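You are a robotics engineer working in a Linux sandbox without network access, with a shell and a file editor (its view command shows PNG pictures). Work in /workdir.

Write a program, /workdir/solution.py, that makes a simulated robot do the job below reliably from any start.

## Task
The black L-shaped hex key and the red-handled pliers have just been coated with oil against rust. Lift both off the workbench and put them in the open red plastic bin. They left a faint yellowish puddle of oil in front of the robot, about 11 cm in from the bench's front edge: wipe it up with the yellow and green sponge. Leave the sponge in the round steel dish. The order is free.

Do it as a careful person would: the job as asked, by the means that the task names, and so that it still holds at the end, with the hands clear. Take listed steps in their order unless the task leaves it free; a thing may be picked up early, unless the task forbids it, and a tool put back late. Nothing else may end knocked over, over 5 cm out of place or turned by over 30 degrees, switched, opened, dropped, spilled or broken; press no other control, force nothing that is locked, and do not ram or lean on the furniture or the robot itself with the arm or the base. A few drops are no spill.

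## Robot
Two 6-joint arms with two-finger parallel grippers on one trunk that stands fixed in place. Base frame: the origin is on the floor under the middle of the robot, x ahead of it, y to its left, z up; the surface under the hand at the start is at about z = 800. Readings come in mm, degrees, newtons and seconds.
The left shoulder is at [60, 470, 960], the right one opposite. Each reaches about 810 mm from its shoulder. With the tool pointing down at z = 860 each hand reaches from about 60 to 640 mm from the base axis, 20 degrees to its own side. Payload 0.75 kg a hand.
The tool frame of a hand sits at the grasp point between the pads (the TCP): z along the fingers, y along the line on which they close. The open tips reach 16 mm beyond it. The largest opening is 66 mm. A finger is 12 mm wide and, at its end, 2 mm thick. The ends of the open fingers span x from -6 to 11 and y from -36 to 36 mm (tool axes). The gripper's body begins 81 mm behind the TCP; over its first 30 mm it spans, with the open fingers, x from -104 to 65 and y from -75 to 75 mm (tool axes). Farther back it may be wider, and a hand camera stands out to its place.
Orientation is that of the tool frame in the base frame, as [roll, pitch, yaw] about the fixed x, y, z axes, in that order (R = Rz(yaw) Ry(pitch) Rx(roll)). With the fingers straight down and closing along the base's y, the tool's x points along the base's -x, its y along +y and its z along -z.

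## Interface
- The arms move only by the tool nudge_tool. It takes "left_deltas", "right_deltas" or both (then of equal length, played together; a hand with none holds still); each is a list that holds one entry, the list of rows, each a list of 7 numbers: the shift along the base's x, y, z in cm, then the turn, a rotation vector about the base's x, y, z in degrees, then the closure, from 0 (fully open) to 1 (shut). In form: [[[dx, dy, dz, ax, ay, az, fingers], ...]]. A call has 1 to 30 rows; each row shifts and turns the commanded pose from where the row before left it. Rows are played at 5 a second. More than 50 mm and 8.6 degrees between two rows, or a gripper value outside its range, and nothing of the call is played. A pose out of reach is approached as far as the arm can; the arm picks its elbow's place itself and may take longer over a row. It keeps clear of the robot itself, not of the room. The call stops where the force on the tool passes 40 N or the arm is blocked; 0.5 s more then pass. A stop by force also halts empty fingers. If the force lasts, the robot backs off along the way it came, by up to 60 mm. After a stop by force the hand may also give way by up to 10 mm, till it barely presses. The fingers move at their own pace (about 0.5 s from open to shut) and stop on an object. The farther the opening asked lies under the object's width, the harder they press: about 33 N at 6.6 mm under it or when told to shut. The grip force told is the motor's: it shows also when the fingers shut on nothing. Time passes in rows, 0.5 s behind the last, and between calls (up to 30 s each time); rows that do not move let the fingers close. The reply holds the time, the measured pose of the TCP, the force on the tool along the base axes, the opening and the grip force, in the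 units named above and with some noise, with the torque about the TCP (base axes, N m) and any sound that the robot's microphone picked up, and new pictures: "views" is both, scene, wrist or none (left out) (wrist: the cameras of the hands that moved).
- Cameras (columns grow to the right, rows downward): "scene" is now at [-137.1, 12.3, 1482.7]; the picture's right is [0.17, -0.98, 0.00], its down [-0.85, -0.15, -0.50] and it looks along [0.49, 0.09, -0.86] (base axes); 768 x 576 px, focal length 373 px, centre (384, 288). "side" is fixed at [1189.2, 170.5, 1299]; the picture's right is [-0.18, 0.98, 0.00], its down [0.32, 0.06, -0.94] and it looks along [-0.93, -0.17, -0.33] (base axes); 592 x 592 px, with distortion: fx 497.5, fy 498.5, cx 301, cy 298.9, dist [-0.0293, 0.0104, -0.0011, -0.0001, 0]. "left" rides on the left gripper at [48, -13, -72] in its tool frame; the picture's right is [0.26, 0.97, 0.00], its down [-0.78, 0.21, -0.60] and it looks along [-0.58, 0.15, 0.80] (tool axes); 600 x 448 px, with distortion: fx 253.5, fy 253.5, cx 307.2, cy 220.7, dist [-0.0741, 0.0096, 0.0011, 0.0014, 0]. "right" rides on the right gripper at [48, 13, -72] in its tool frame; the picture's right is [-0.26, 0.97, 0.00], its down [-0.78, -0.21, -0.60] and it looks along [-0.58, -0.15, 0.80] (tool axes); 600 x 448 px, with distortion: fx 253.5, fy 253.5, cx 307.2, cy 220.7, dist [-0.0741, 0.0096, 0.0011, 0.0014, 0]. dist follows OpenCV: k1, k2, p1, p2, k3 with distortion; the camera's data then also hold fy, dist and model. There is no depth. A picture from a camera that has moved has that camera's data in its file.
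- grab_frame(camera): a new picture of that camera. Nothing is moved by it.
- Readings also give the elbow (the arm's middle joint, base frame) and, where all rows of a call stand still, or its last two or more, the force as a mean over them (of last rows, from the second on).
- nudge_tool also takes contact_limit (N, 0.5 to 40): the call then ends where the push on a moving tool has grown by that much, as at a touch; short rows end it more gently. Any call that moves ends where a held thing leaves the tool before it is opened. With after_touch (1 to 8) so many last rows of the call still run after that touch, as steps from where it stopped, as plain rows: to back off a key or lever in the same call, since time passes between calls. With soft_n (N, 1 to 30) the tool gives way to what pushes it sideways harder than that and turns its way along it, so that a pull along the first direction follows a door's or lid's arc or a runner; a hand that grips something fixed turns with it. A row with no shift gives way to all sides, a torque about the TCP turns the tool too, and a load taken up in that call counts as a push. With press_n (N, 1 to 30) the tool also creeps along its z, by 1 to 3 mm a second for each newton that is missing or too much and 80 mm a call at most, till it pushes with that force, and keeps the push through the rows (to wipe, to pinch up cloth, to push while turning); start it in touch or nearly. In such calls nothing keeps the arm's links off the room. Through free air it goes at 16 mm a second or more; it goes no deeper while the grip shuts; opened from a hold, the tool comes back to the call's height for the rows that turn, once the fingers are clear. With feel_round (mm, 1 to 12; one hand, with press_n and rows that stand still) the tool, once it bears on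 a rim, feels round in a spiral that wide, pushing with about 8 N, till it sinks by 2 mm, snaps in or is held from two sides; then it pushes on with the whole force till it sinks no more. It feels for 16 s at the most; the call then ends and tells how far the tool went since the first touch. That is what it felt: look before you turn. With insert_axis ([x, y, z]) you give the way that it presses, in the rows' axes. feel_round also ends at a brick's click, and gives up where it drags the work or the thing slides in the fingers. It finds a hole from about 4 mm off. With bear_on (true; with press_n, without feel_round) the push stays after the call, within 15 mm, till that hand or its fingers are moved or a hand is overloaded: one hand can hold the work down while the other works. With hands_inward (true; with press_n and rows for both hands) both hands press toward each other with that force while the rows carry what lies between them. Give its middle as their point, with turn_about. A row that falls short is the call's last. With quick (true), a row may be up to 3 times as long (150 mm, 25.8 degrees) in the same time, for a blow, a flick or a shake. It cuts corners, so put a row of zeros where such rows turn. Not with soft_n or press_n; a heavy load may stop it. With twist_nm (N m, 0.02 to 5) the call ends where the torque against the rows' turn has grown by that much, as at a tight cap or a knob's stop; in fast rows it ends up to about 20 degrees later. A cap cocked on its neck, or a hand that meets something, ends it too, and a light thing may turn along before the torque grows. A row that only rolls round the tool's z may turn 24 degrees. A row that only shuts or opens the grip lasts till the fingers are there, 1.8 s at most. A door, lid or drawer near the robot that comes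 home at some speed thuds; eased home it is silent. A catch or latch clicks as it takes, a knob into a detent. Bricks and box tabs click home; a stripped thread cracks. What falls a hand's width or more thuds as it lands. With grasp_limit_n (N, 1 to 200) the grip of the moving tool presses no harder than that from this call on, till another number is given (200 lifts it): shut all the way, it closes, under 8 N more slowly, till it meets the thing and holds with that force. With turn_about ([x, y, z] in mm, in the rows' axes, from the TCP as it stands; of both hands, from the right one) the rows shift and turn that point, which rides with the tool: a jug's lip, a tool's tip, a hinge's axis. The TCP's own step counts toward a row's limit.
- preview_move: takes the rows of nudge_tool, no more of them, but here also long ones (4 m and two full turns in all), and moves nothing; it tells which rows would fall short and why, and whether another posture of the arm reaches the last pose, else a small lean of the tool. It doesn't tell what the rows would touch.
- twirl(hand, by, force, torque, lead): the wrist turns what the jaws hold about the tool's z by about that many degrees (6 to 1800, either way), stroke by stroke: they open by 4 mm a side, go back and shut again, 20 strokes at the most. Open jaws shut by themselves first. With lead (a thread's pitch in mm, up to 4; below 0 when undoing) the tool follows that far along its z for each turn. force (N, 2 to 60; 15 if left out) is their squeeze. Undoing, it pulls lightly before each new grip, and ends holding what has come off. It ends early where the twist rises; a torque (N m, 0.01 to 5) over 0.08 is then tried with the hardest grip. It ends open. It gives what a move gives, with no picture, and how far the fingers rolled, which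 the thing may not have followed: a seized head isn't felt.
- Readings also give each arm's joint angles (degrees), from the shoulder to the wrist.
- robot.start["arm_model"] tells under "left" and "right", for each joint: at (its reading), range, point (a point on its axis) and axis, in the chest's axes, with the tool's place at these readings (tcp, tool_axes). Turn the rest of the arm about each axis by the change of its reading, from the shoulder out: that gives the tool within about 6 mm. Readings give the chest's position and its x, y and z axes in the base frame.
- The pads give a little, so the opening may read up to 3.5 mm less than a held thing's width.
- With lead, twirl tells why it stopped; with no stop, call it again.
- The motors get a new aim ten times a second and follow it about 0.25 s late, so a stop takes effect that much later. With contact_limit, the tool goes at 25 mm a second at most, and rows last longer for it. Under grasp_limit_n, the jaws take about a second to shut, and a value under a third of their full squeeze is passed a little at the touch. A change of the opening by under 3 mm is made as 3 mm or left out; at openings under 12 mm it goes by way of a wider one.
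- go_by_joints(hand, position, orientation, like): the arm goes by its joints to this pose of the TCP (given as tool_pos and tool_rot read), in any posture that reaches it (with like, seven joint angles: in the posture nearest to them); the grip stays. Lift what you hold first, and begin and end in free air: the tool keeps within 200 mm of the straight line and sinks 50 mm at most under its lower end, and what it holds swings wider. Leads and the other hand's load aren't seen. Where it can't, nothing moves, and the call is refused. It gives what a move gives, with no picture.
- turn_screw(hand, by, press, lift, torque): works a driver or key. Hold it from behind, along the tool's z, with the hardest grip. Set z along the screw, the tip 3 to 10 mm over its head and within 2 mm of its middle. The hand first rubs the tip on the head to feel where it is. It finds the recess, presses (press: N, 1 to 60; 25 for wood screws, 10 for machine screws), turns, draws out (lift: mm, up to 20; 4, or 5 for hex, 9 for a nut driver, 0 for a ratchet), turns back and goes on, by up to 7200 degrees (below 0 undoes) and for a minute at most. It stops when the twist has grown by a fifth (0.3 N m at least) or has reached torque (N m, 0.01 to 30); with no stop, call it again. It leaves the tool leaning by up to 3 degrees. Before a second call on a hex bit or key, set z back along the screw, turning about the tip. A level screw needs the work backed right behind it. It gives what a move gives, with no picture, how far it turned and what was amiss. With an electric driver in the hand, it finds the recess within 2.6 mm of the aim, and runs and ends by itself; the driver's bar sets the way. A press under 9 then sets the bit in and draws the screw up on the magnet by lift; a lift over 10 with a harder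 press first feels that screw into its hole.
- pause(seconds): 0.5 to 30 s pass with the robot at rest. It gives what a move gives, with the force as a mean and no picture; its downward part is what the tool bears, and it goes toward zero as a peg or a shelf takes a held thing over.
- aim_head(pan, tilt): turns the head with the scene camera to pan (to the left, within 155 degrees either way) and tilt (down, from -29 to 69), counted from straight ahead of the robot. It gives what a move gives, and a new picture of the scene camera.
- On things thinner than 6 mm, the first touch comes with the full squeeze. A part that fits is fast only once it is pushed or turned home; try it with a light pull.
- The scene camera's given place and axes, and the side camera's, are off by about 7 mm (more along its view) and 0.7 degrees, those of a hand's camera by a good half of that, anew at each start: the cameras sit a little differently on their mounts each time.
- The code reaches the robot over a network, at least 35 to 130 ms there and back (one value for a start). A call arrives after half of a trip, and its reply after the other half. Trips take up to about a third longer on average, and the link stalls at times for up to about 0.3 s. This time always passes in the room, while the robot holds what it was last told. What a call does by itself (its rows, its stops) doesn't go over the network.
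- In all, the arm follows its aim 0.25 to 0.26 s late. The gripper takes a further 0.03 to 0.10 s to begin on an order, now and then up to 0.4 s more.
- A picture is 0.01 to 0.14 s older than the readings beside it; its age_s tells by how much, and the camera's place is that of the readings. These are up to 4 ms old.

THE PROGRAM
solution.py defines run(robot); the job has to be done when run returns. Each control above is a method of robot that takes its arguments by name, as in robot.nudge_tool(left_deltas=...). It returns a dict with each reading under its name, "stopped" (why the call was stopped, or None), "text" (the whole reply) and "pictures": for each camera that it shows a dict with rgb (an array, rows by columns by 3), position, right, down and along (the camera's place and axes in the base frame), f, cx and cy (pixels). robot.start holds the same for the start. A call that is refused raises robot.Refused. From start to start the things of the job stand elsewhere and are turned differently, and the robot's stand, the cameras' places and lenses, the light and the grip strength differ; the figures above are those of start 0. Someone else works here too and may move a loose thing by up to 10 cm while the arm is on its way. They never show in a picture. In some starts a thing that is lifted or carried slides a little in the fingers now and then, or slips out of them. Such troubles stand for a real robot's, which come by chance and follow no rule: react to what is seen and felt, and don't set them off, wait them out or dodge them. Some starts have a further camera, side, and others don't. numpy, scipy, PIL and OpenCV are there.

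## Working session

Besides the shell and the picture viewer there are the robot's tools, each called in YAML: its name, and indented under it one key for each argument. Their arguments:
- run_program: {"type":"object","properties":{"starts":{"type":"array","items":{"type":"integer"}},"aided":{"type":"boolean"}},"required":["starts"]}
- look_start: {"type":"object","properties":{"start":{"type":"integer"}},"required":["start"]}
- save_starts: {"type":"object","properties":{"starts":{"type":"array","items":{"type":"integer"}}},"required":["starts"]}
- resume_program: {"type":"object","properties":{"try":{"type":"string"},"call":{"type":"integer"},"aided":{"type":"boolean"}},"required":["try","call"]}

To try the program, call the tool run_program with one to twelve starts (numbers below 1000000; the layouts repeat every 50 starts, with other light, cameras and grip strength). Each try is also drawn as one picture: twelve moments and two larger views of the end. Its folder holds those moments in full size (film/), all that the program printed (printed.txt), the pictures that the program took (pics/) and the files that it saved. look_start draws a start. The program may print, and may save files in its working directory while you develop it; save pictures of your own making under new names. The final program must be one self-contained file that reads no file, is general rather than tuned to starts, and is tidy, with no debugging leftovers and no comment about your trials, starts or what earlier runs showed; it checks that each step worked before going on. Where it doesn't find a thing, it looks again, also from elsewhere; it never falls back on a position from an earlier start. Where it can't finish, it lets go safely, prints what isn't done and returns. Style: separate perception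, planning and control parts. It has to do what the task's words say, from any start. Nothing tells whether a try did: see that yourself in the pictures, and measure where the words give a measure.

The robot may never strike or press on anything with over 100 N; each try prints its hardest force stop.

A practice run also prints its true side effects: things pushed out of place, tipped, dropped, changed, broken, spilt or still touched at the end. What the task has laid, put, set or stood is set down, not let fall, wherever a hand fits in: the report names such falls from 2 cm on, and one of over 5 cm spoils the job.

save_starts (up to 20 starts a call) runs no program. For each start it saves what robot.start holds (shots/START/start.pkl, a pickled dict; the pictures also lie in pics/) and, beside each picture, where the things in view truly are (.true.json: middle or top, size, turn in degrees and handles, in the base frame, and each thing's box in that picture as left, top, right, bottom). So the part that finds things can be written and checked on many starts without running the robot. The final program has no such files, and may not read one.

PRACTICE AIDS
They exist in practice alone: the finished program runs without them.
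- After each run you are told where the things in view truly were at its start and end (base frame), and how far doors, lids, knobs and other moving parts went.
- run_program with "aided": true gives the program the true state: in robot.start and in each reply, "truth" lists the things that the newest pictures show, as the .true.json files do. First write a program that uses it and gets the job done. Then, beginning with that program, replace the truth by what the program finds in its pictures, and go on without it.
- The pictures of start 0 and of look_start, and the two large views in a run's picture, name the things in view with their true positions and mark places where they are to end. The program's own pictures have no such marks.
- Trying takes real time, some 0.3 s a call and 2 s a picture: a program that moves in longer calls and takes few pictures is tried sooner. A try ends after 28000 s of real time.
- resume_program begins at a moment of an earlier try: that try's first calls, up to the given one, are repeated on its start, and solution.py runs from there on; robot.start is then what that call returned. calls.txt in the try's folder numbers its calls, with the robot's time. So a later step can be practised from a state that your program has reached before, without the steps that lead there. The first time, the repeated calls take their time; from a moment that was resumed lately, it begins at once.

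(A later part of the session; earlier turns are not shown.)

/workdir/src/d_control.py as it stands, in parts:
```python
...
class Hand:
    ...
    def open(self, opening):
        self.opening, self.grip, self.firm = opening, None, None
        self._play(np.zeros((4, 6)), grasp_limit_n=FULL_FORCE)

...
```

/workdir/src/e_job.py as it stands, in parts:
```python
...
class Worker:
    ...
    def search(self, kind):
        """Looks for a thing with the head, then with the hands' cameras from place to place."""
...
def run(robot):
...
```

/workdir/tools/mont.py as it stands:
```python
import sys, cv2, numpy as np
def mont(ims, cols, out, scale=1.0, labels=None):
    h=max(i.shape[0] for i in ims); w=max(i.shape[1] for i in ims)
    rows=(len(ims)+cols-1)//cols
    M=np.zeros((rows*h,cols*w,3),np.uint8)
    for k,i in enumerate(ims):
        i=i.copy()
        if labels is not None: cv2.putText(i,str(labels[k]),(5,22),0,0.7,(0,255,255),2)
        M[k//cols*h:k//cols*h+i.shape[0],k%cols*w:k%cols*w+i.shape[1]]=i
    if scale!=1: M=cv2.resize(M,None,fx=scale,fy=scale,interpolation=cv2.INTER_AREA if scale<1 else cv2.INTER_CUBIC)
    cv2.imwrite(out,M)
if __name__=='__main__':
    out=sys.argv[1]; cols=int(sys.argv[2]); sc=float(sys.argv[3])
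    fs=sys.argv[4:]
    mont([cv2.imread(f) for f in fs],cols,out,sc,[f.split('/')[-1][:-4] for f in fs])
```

View /workdir/view/m.png

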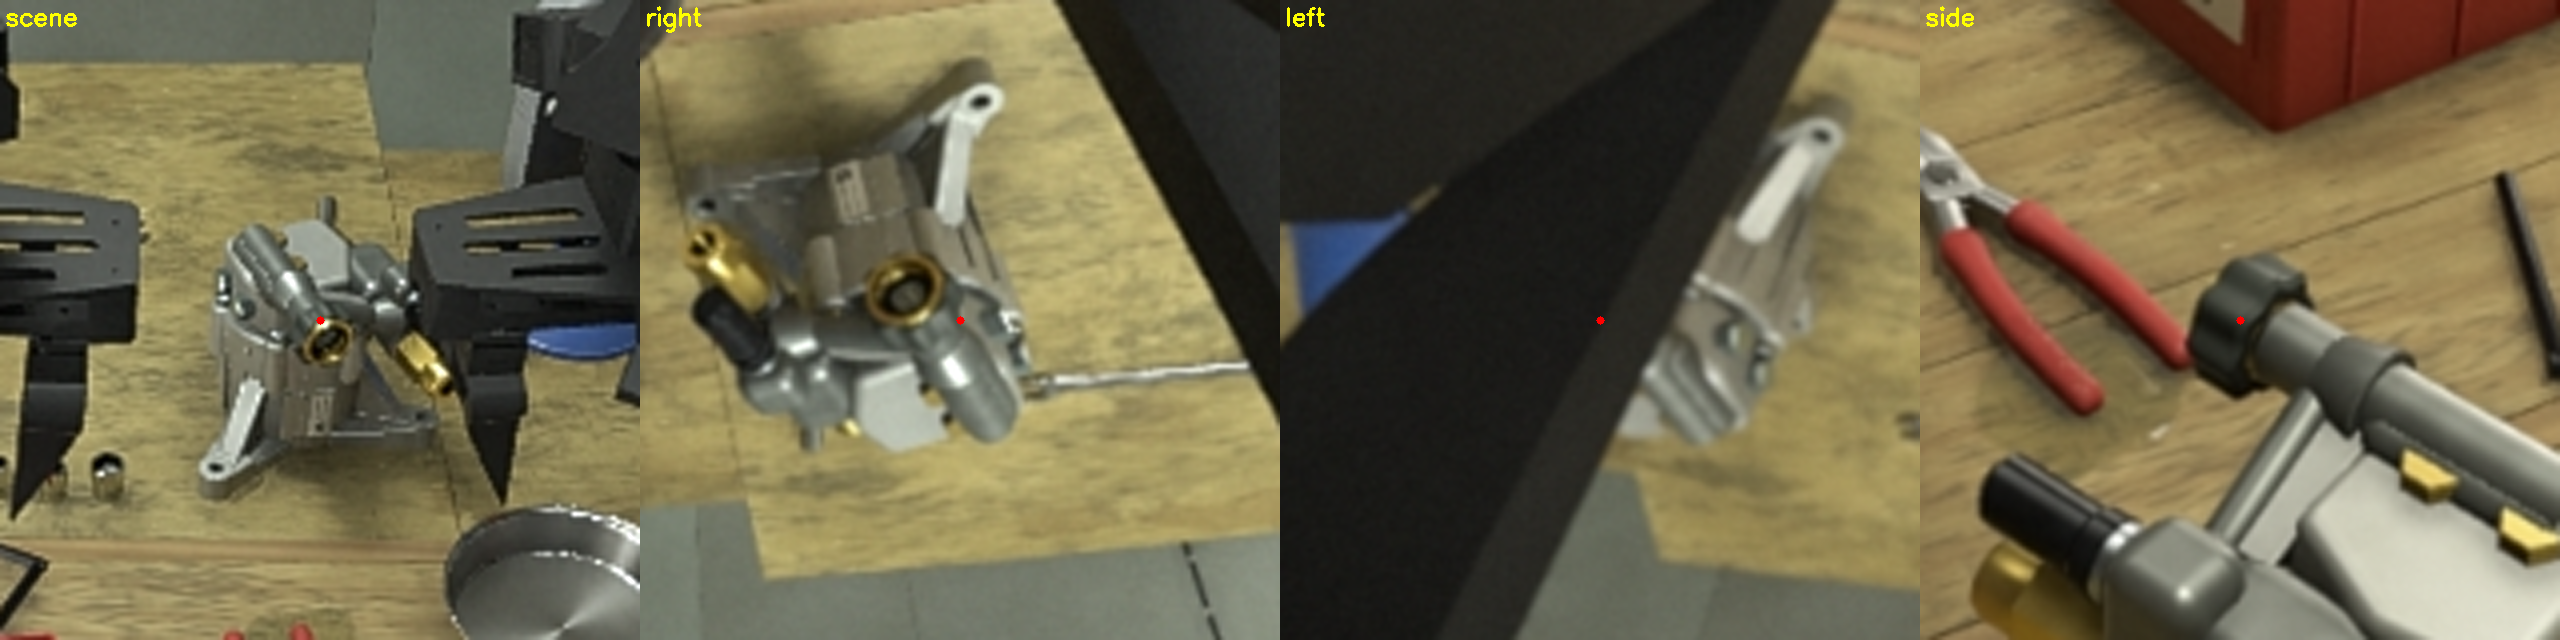

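```bash
cd /workdir && ls runs/021_start0/pics/*.png | sed 's/.*\///; s/.png//' | tr '\n' ' '; ls runs/021_start0; grep -n "views" runs/021_start0/log.txt | sed 's/.*#\([0-9]*\) t.*/\1/' | tr '\n' ' '
```

```text
000_left 000_right 000_scene 000_side 004_scene 005_scene 006_scene 009_scene 010_left 023_left 029_left 054_scene 055_left 073_scene 090_left 094_scene 095_right 101_right 107_right 132_scene 133_right 143_scene 161_scene 162_left 172_left 177_left 201_scene 202_left 219_scene 230_left 233_scene 234_scene 235_scene 238_scene 239_right 244_right 249_right 256_right 262_right 267_scene 268_right 275_right 280_right 288_right 294_right 299_scene 300_right 306_right 311_right 319_right 325_right 330_scene 331_right 338_right 343_right 349_right 356_right 360_scene 361_right 368_right 373_right 379_right 386_right 390_scene 392_scene 394_scene 396_scene 399_scene 400_right 407_right 412_right 419_right 422_right 435_right 438_scene 440_scene 441_right 446_right 451_right 464_scene 466_scene 470_scene 473_scene 474_right 483_right 488_right 501_scene 504_scene 505_right 509_right 514_right 533_scene 534_right 542_scene 556_right 558_right calls.txt
film
film.png
ground.png
held045.png
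held111.png
held173.png
held493.png
log.txt
oil1.png
pics
printed.txt
solution.py
8 19 24 45 74 78 83 88 111 137 146 151 173 200 207 212 217 223 229 234 241 246 253 259 264 270 275 282 288 293 300 305 311 317 322 329 334 340 346 360 367 372 379 382 394 400 405 410 433 442 447 464 468 473 493 515 517 
```

```bash
cd /workdir && cat > tools/hp.py <<'E'
"""hp.py run n1 n2 ...: montage of the hand pictures taken at my call numbers (or a grep word)"""
import sys,re,glob,cv2
sys.path.insert(0,'/workdir/tools')
from mont import mont
def table(run):
    L=open(f'/workdir/runs/{run}/log.txt').read()
    calls=[int(n) for n in re.findall(r"#(\d+) t\d+ \w+ 1 rows [^\n]*'views'",L)]
    files=[f for f in sorted(glob.glob(f'/workdir/runs/{run}/pics/*.png')) if re.search('left|right',f.split('/')[-1])]
    return dict(zip(calls,files[len(files)-len(calls):])),L
if __name__=='__main__':
    ims=[];labs=[]
    for spec in sys.argv[1:]:
        run,*what=spec.split(':'); t,L=table(run)
        for w in what:
            for n in ([int(w)] if w.isdigit() else [int(x) for x in re.findall(w+r"[^\n]*#(\d+)",L)]):
                ims.append(cv2.imread(t[n])); labs.append(f"{run[-7:]} {n}")
    cols=4 if len(ims)>6 else 3
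    mont(ims,cols,'/workdir/view/m.png',0.75 if len(ims)>6 else 1,labs)
E
python3 tools/hp.py 021_start0:217:223:246:253:275:282:305:311:334:340:346:360
```

```text
(no output)
```

View /workdir/view/m.png

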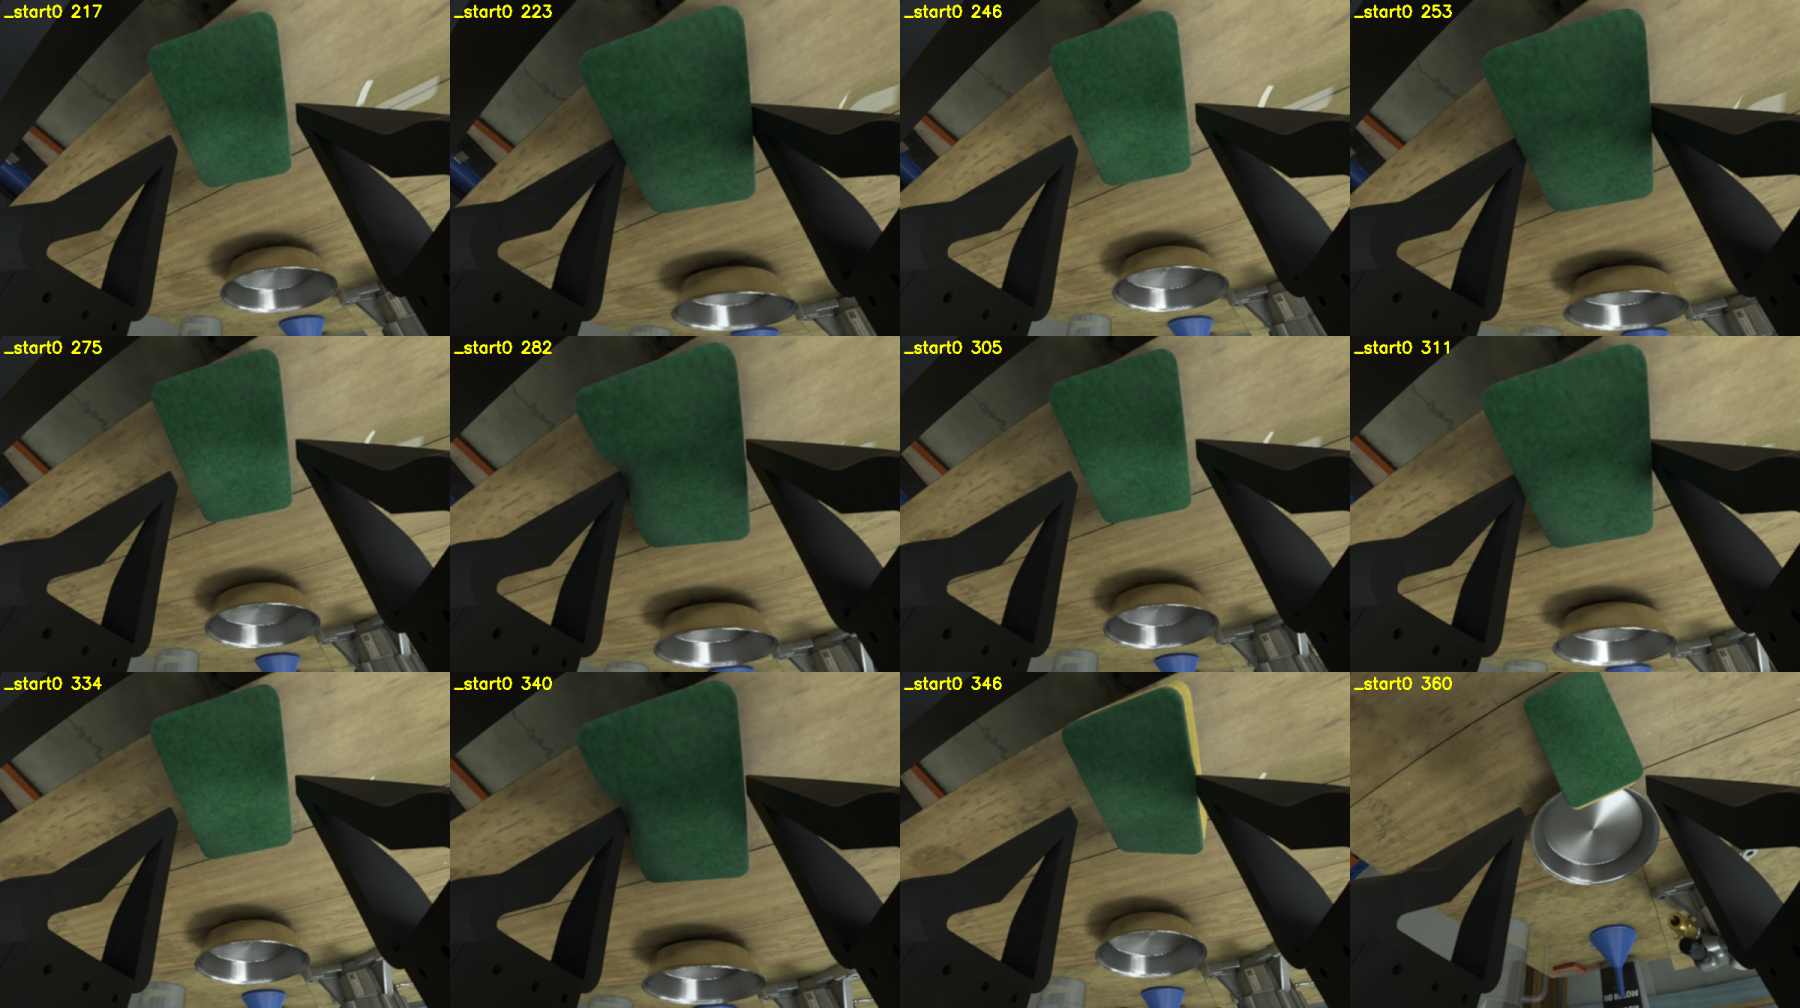

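```bash
cd /workdir; ls; wc -l src/*.py; cat build.sh; cat src/a_models.py
```

```text
build.sh
pics
runs
shots
solution.py
src
src_v006
src_v009
src_v010
src_v018
start0
tools
view
  374 src/a_models.py
  463 src/b_perception.py
  301 src/c_planning.py
  206 src/d_control.py
  408 src/e_job.py
   77 src/z_dev.py
   22 src/z_entry.py
   20 src/z_grip.py
   28 src/z_sponge.py
 1899 total
#!/bin/bash
# build.sh [extra files]: concatenates the parts into solution.py
cd /workdir
python3 - "$@" <<'P'
import sys
parts=['a_models','b_perception','c_planning','d_control','e_job']
s="\n\n\n".join(open(f'src/{p}.py').read().strip('\n') for p in parts)+"\n"
for f in sys.argv[1:]: s+=open(f'src/{f}.py').read()
open('solution.py','w').write(s)
compile(s,'solution.py','exec')
P
"""Put the oiled hex key and pliers in the bin, wipe up the oil, leave the sponge in the dish.

Lengths are in mm and angles in radians. The working frame is the base frame as the head
camera sees it: every hand picture is registered to the wood grain in the head's picture,
which tells where the hand really is.

Parts: models (shapes), perception, planning, control, and the job itself.
"""
from collections import defaultdict
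from contextlib import suppress
from dataclasses import dataclass, replace
from functools import cached_property, lru_cache
from itertools import product

import cv2
import numpy as np
from scipy.ndimage import map_coordinates
from scipy.optimize import least_squares, minimize
from scipy.spatial import ConvexHull
from scipy.spatial.transform import Rotation

DEG = np.pi / 180


# ======================================================================================
# Models: the bench, the things and the hand
# ======================================================================================

BENCH = 800.0
PLATFORM_EDGE, PLATFORM_HEIGHT = 175.0, 40.0            # what the arms are mounted on
ZONE_MIDDLE, ZONE_HALF = (450.0, 0.0), (250.0, 560.0)   # where things are looked for


def spin(angle):
    c, s = np.cos(angle), np.sin(angle)
    return np.array([[c, -s], [s, c]])


def wrap(angle):
    return (angle + np.pi) % (2 * np.pi) - np.pi


def turned(rotvec):
    return Rotation.from_rotvec(rotvec).as_matrix()


def span(low, high, step):
    return np.linspace(low, high, int(np.ceil(abs(high - low) / step)) + 1)


def corners(xs, ys, zs):
    return np.array(list(product(xs, ys, zs)), float)


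def at_height(xy, height):
    return np.concatenate([xy, np.full(xy.shape[:-1] + (1,), BENCH + height)], -1)


def ramp(value, zero, one):
    return np.clip((value - zero) / (one - zero), 0, 1)


def to_strokes(points, strokes):
    """Signed distance from 2-D points to round-ended strokes (start, end, radius)."""
    distances = []
    for start, end, radius in strokes:
        way = np.subtract(end, start)
        along = np.clip((points - start) @ way / (way @ way), 0, 1)
        distances.append(np.linalg.norm(points - start - along[..., None] * way, axis=-1) - radius)
    return np.min(distances, axis=0)


def to_rectangle(points, half, rounding=0.0):
    out = np.abs(points) - np.array(half) + rounding
    return np.linalg.norm(np.maximum(out, 0), axis=-1) + np.minimum(out.max(-1), 0) - rounding


def both_sides(strokes):
    return strokes + [((a[0], -a[1]), (b[0], -b[1]), r) for a, b, r in strokes]


PLIERS_GRIPS = both_sides([((-98, 20.5), (-68, 21), 6.3), ((-68, 21), (-40, 19.5), 6.3),
                           ((-40, 19.5), (-7, 14.5), 6.8)])
PLIERS_STEEL = both_sides([((0, 13), (18, 7), 3.5), ((24, 4), (52, 4), 8), ((52, 3), (68, 0), 5)])
PLIERS_HINGE, PLIERS_SPREAD = 31.0, 25 * DEG
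KEY_ARMS = [((0, 0), (106, 0), 4.2), ((0, 0), (0, 33), 4.2)]
DISH_RADIUS, DISH_FLOOR_RADIUS = 75.0, 61.0
BIN_HALF, BIN_WALL, BIN_HEIGHT, BIN_LIP, BIN_LIP_HALF = (117.5, 74.5), 4.0, 125.0, 68.0, 62.0
BIN_FLOOR, DISH_FLOOR = 4.0, 14.0
MAX_OPENING, FULL_FORCE = 66.0, 200.0


def spread_out(points, angle):
    """Points of the pliers with the two halves turned apart about the hinge by the angle."""
    if not angle:
        return points
    x, y = points[..., 0] - PLIERS_HINGE, points[..., 1]
    bearing = np.maximum(np.arctan2(np.abs(y), np.abs(x)) + angle / 2, 0)
    ways = np.stack([np.sign(x) * np.cos(bearing), np.sign(y) * np.sin(bearing)], -1)
    return ways * np.hypot(x, y)[..., None] + (PLIERS_HINGE, 0)


def bin_faces():
    """The bin's floor and walls as quadrilaterals; its low end is at +x."""
    (a, b), top, lip, gap = np.array(BIN_HALF) - 1, BIN_HEIGHT, BIN_LIP, BIN_LIP_HALF
    c, d = a - 3, b - 2
    faces = [[(-c, -d, 0), (c, -d, 0), (c, d, 0), (-c, d, 0)],
             [(-c, -d, 0), (-c, d, 0), (-a, b, top), (-a, -b, top)],
             [(c, -d, 0), (c, d, 0), (a, b, lip), (a, -b, lip)]]
    for s in (-1, 1):
        faces += [[(-c, s * d, 0), (c, s * d, 0), (a, s * b, top), (-a, s * b, top)],
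                  [(a, s * gap, lip), (a, s * b, lip), (a, s * b, top), (a, s * gap, top)]]
    return np.array(faces, float)


@dataclass(frozen=True)
class Hold:
    """A part by which a thing may be held, in the thing's frame."""
    point: tuple
    cost: float
    openings: tuple            # of the fingers on the way in, each with its cost
    widths: tuple              # between which the fingers should come to rest
    release: float             # opening that lets it go
    rolls: tuple = ()          # degrees by which one finger may stand higher than the other, each with its cost
    direction: float = 0.0
    force: float = FULL_FORCE
    give: float = 4.0          # by which the width may change while the thing sits well
    height: float = 0.0        # of the fingertips over the thing's underside
    most_spread: float = np.inf


@dataclass(frozen=True)
class Mark:
    """The flat, coloured part by which a thing is recognised."""
    colour: str
    outline: object            # signed distance to it
    height: float
    rim: float = 6.0           # width of the band round it that must not have the colour
    hollow: float = np.inf     # deeper than this inside, it may be covered


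@dataclass(frozen=True, eq=False)
class Kind:
    """A kind of thing in one posture, in its own frame. All postures of a kind count as equal."""
    name: str
    outline: object            # signed distance to its footprint
    height: float
    radius: float
    least_match: float
    mark: Mark = None
    blocks: tuple = ()         # coloured convex parts, for what is recognised by its silhouette
    holds: tuple = ()
    symmetry: float = 2 * np.pi
    handed: bool = False
    hinged: bool = False

    def __eq__(self, other):
        return isinstance(other, Kind) and self.name == other.name

    def __hash__(self):
        return hash(self.name)

    @cached_property
    def footprint(self):
        """Points along the edge of the footprint."""
        axis = span(-self.radius, self.radius, 1.0)
        points = np.stack(np.meshgrid(axis, axis), -1).reshape(-1, 2)
        edge = points[np.abs(self.outline(points)) < 0.6]
        return edge[np.unique(np.round(edge / 7), axis=0, return_index=True)[1]]


def slab(half_length, across, upward, rounding):
    """A block with rounded upright edges, from its extents."""
    middles = corners((rounding - half_length, half_length - rounding), np.add(across, (rounding, -rounding)), upward)
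    arc = rounding * np.array([(np.cos(a), np.sin(a), 0) for a in np.arange(12) * 30 * DEG])
    points = (middles[:, None] + arc).reshape(-1, 3)
    return points[ConvexHull(points).vertices]


def sponge_posture(half_width, height, green, yellow, hold, symmetry):
    """The sponge lying one way; green and yellow are the extents of its layers across and upward."""
    rounding = half_width / 4.5
    blocks = (("green", slab(45.7, *green, rounding)), ("yellow", slab(45.7, *yellow, rounding)))
    holds = tuple(replace(hold, point=(x, 0), cost=abs(x) / 12) for x in (0, -12, 12))
    return Kind("sponge", lambda p: to_rectangle(p, (45, half_width), 6), height, 55, 0.4,
                blocks=blocks, holds=holds, symmetry=symmetry)


KEY_HOLD = Hold((0, 22), 6, ((38, 0), (24, 1.5)), (5, 13), 22, ((8, 1), (16, 4), (24, 10)), direction=np.pi / 2)
KEY_HOLDS = (KEY_HOLD, *(replace(KEY_HOLD, point=(x, 0), cost=cost, direction=0)
                         for x, cost in ((42, 0), (28, 0.6), (58, 0.6), (75, 2.5), (90, 5))))
PLIERS_HOLDS = (Hold((-27, 0), 0, ((66, 0),), (42, 56), 61, ((4, 4),), most_spread=5 * DEG),    # where they balance
                Hold((-14, 0), 4, ((66, 0),), (38, 53), 58, ((4, 4),), most_spread=9 * DEG),
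                Hold((10, 0), 9, ((66, 0), (50, 2)), (20, 48), 54, ((4, 4),)))
FLAT_HOLD = Hold((0, 0), 0, ((66, 0),), (45, 60), 66, force=7, give=19, height=9)   # squeezed hard, it rolls over
EDGE_HOLD = Hold((0, 0), 0, ((54, 0),), (12, 34), 60, force=7, give=10, height=20)

KEY = Kind("hex key", lambda p: to_strokes(p, KEY_ARMS), 9, 112, 0.48,
           Mark("thin dark", lambda p: to_strokes(p, KEY_ARMS), 4.5), holds=KEY_HOLDS, handed=True)
PLIERS = Kind("pliers", lambda p: to_strokes(p, PLIERS_GRIPS + PLIERS_STEEL), 17, 112, 0.3,
              Mark("red", lambda p: to_strokes(p, PLIERS_GRIPS), 8), holds=PLIERS_HOLDS, hinged=True)
PLIERS_ON_RED = replace(PLIERS, mark=Mark("steel", lambda p: to_strokes(p, PLIERS_STEEL), 8))
SPONGE = sponge_posture(30, 32, ((-31, 31), (24, 32)), ((-31, 31), (0, 24)), FLAT_HOLD, np.pi)
SPONGE_OVERTURNED = sponge_posture(30, 32, ((-31, 31), (0, 8)), ((-31, 31), (8, 32)), FLAT_HOLD, np.pi)
SPONGE_ON_EDGE = sponge_posture(16, 60, ((8, 16), (0, 60)), ((-16, 8), (0, 60)), EDGE_HOLD, 2 * np.pi)
SPONGE_POSTURES = (SPONGE, SPONGE_OVERTURNED, SPONGE_ON_EDGE)
DISH = Kind("dish", lambda p: np.linalg.norm(p, axis=-1) - DISH_RADIUS, 42, 76, 0.5,
            Mark("steel", lambda p: np.linalg.norm(p, axis=-1) - DISH_RADIUS + 1, 42, rim=10, hollow=20), symmetry=0)
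BIN = Kind("bin", lambda p: to_rectangle(p, BIN_HALF), BIN_HEIGHT, 140, 0.5,
           blocks=tuple(("red", face) for face in bin_faces()), symmetry=np.pi)


@dataclass(frozen=True)
class Thing:
    """A thing where it was seen; side is -1 for the hex key lying on its other face."""
    kind: Kind
    x: float
    y: float
    yaw: float
    side: int = 1
    floor: float = 0.0       # height of what it lies on
    spread: float = 0.0      # how far the pliers are open
    match: float = 1.0       # how well its visible part fits, up to 1
    visible: float = 1.0     # share of it that was in view

    @property
    def xy(self):
        return np.array([self.x, self.y])

    @property
    def top(self):
        return BENCH + self.floor + self.kind.height

    def world(self, local):
        return spread_out(np.asarray(local, float) * [1, self.side], self.spread) @ spin(self.yaw).T + self.xy

    def local(self, points):
        return spread_out((np.asarray(points)[..., :2] - self.xy) @ spin(self.yaw), -self.spread) * [1, self.side]

    def distance(self, points):
        return self.kind.outline(self.local(points))

    def solids(self):
        """The thing as convex point sets."""
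        if self.kind.blocks:
            return [np.c_[self.world(part[:, :2]), BENCH + self.floor + part[:, 2]] for _, part in self.kind.blocks]
        edge = self.world(self.kind.footprint)
        return [np.vstack([at_height(edge, self.floor + height) for height in (0, self.kind.height)])]

    def heights(self, points):
        """How high the thing stands over the bench at these points; both ends of the bin count as high."""
        depth = -self.distance(points)
        if self.kind is BIN:
            return (depth > 0) * np.maximum(BIN_FLOOR, BIN_HEIGHT * ramp(depth, 2 * BIN_WALL, BIN_WALL))
        if self.kind is DISH:
            return (depth > 0) * np.maximum(DISH_FLOOR, DISH.height * ramp(depth, DISH_RADIUS - DISH_FLOOR_RADIUS, 4))
        return (depth > 0) * self.kind.height

    def shift_from(self, other):
        """The farthest that any part of the thing lies from where it does in other."""
        turn = self.kind.symmetry
        angle = abs((self.yaw - other.yaw + turn / 2) % turn - turn / 2) if turn else 0.0
        angle += abs(self.spread - other.spread) / 2
        flipped = 60.0 * (self.side != other.side or self.kind is not other.kind)
        return np.linalg.norm(self.xy - other.xy) + angle * self.kind.radius + flipped


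TIP = np.array([4.0, 0.0, 16.0])   # between the fingertips, in the tool frame
WRIST = 199.7                      # from the wrist joint to the TCP
TOOL_DOWN = np.diag([-1.0, 1.0, -1.0])
# Cross-sections of a finger: z, least x, greatest x, thickness.
FINGER = [(16, -1, 9, 2), (-10, -10, 16, 11), (-35, -19, 23, 23), (-52, -25, 30, 27), (-77, -19, 22, 27)]
# Outline of the left hand's open fingertips as its camera sees them; the right is its mirror image.
TIP_OUTLINE = np.array([[(11.5, -43.0, 0.6), (9.2, -33.3, 16), (-0.6, -33.2, 16), (-2.0, -33, -21.7)],
                        [(11.5, 44.5, -5.9), (8.4, 33.0, 16), (-0.9, 32.7, 16), (-5.1, 33, -2.5)]])


def finger_parts(opening):
    parts = []
    for s in (-1, 1):
        rings = [corners((x0, x1), (s * opening / 2, s * (opening / 2 + t)), (z,)) for z, x0, x1, t in FINGER]
        parts += [np.vstack(pair) for pair in zip(rings, rings[1:])]
    return parts


def body_parts(sign):
    """Rail, plate, motor, the two camera housings and the wrist, as convex point sets."""
    return [corners((-18, 18), (-76, 76), (-100, -77)),
            np.vstack([corners((-32, 32), (-30, 30), (-101, -97)), corners((-18, 18), (-76, 76), (-101,))]),
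            corners((-64, 20), (-16, 16), (-135, -114)),
            corners((20, 65), (-27 * sign, -2 * sign), (-96, -71)),
            np.vstack([corners((x,), (-23, 23), (z,))
                       for x, z in ((-107, -96), (-119, -122), (-75, -141), (-62, -116))]),
            corners((-34, 34), (-34, 34), (-235, -140))]


def skin(part, step=8.0):
    """Points all over the surface of a convex part."""
    points = []
    for a, b, c in part[ConvexHull(part).simplices]:
        n = int(max(np.linalg.norm(a - b), np.linalg.norm(b - c), np.linalg.norm(c - a)) / step * 2) + 1
        points += [a + (b - a) * i / n + (c - a) * j / n for i in range(n + 1) for j in range(n + 1 - i)]
    points = np.vstack([part, points])
    keep = np.unique(np.round(points / step), axis=0, return_index=True)[1]
    return np.vstack([part, points[keep]])


@lru_cache(None)
def hand_points(sign, opening):
    """Points on the side of the hand that faces the bench, measured from between the tips."""
    points = [skin(part) for part in finger_parts(opening)]
    for part in body_parts(sign):
        surface = skin(part)
        points += [part, surface[surface[:, 2] > part[:, 2].max() - 26]]
    points = np.vstack(points) - TIP
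    return points[np.unique(np.round(points / 5), axis=0, return_index=True)[1]]


def orientation(pose):
    """A pose is x, y, z of the point between the fingertips, the yaw, and the lean about x and y."""
    return turned([pose[4], pose[5], 0]) @ turned([0, 0, pose[3]]) @ TOOL_DOWN


def as_pose(tip, tool):
    lean = np.cross([0, 0, 1], -tool[:, 2]) / np.sinc(np.arccos(np.clip(-tool[2, 2], -1, 1)) / np.pi)
    upright = turned(-lean) @ tool @ TOOL_DOWN
    return np.r_[tip, np.arctan2(upright[1, 0], upright[0, 0]), lean[:2]]


def at_level(pose, z):
    return np.r_[pose[:2], z, pose[3:]]


REACH, WRIST_ROLL = 585.0, 160 * DEG   # shoulder to wrist; yaw either way from straight out


@dataclass(frozen=True)
class Arm:
    name: str
    sign: int

    @property
    def shoulder(self):
        return np.array([60.0, 470.0 * self.sign, 960.0])

    @property
    def other(self):
        return RIGHT if self is LEFT else LEFT

    @property
    def parking(self):
        return np.array([265.0, 380.0 * self.sign, BENCH + 280, -25 * DEG * self.sign, 0, 0])

    def wrist(self, tips, tool):
        """The wrist joint as seen from the shoulder."""
        return tips - tool @ (TIP + (0, 0, WRIST)) - self.shoulder

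    def unwound(self, pose):
        """The pose with its yaw counted the way that the wrist can roll."""
        x, y, _ = self.wrist(pose[:3], orientation(pose))
        outward = np.arctan2(y, x)
        return np.r_[pose[:3], outward + wrap(pose[3] - outward), pose[4:]]

    def within_reach(self, pose):
        """The pose, leaning as far as it must to be reached."""
        pose = np.array(pose)
        for _ in range(8):
            wrist = self.wrist(pose[:3], orientation(pose))
            excess = np.clip(np.linalg.norm(wrist) - REACH, 0, 25)
            pose[4:] += excess / WRIST * np.array([wrist[1], -wrist[0]]) / np.linalg.norm(wrist[:2])
        return pose


LEFT, RIGHT = Arm("left", 1), Arm("right", -1)
```

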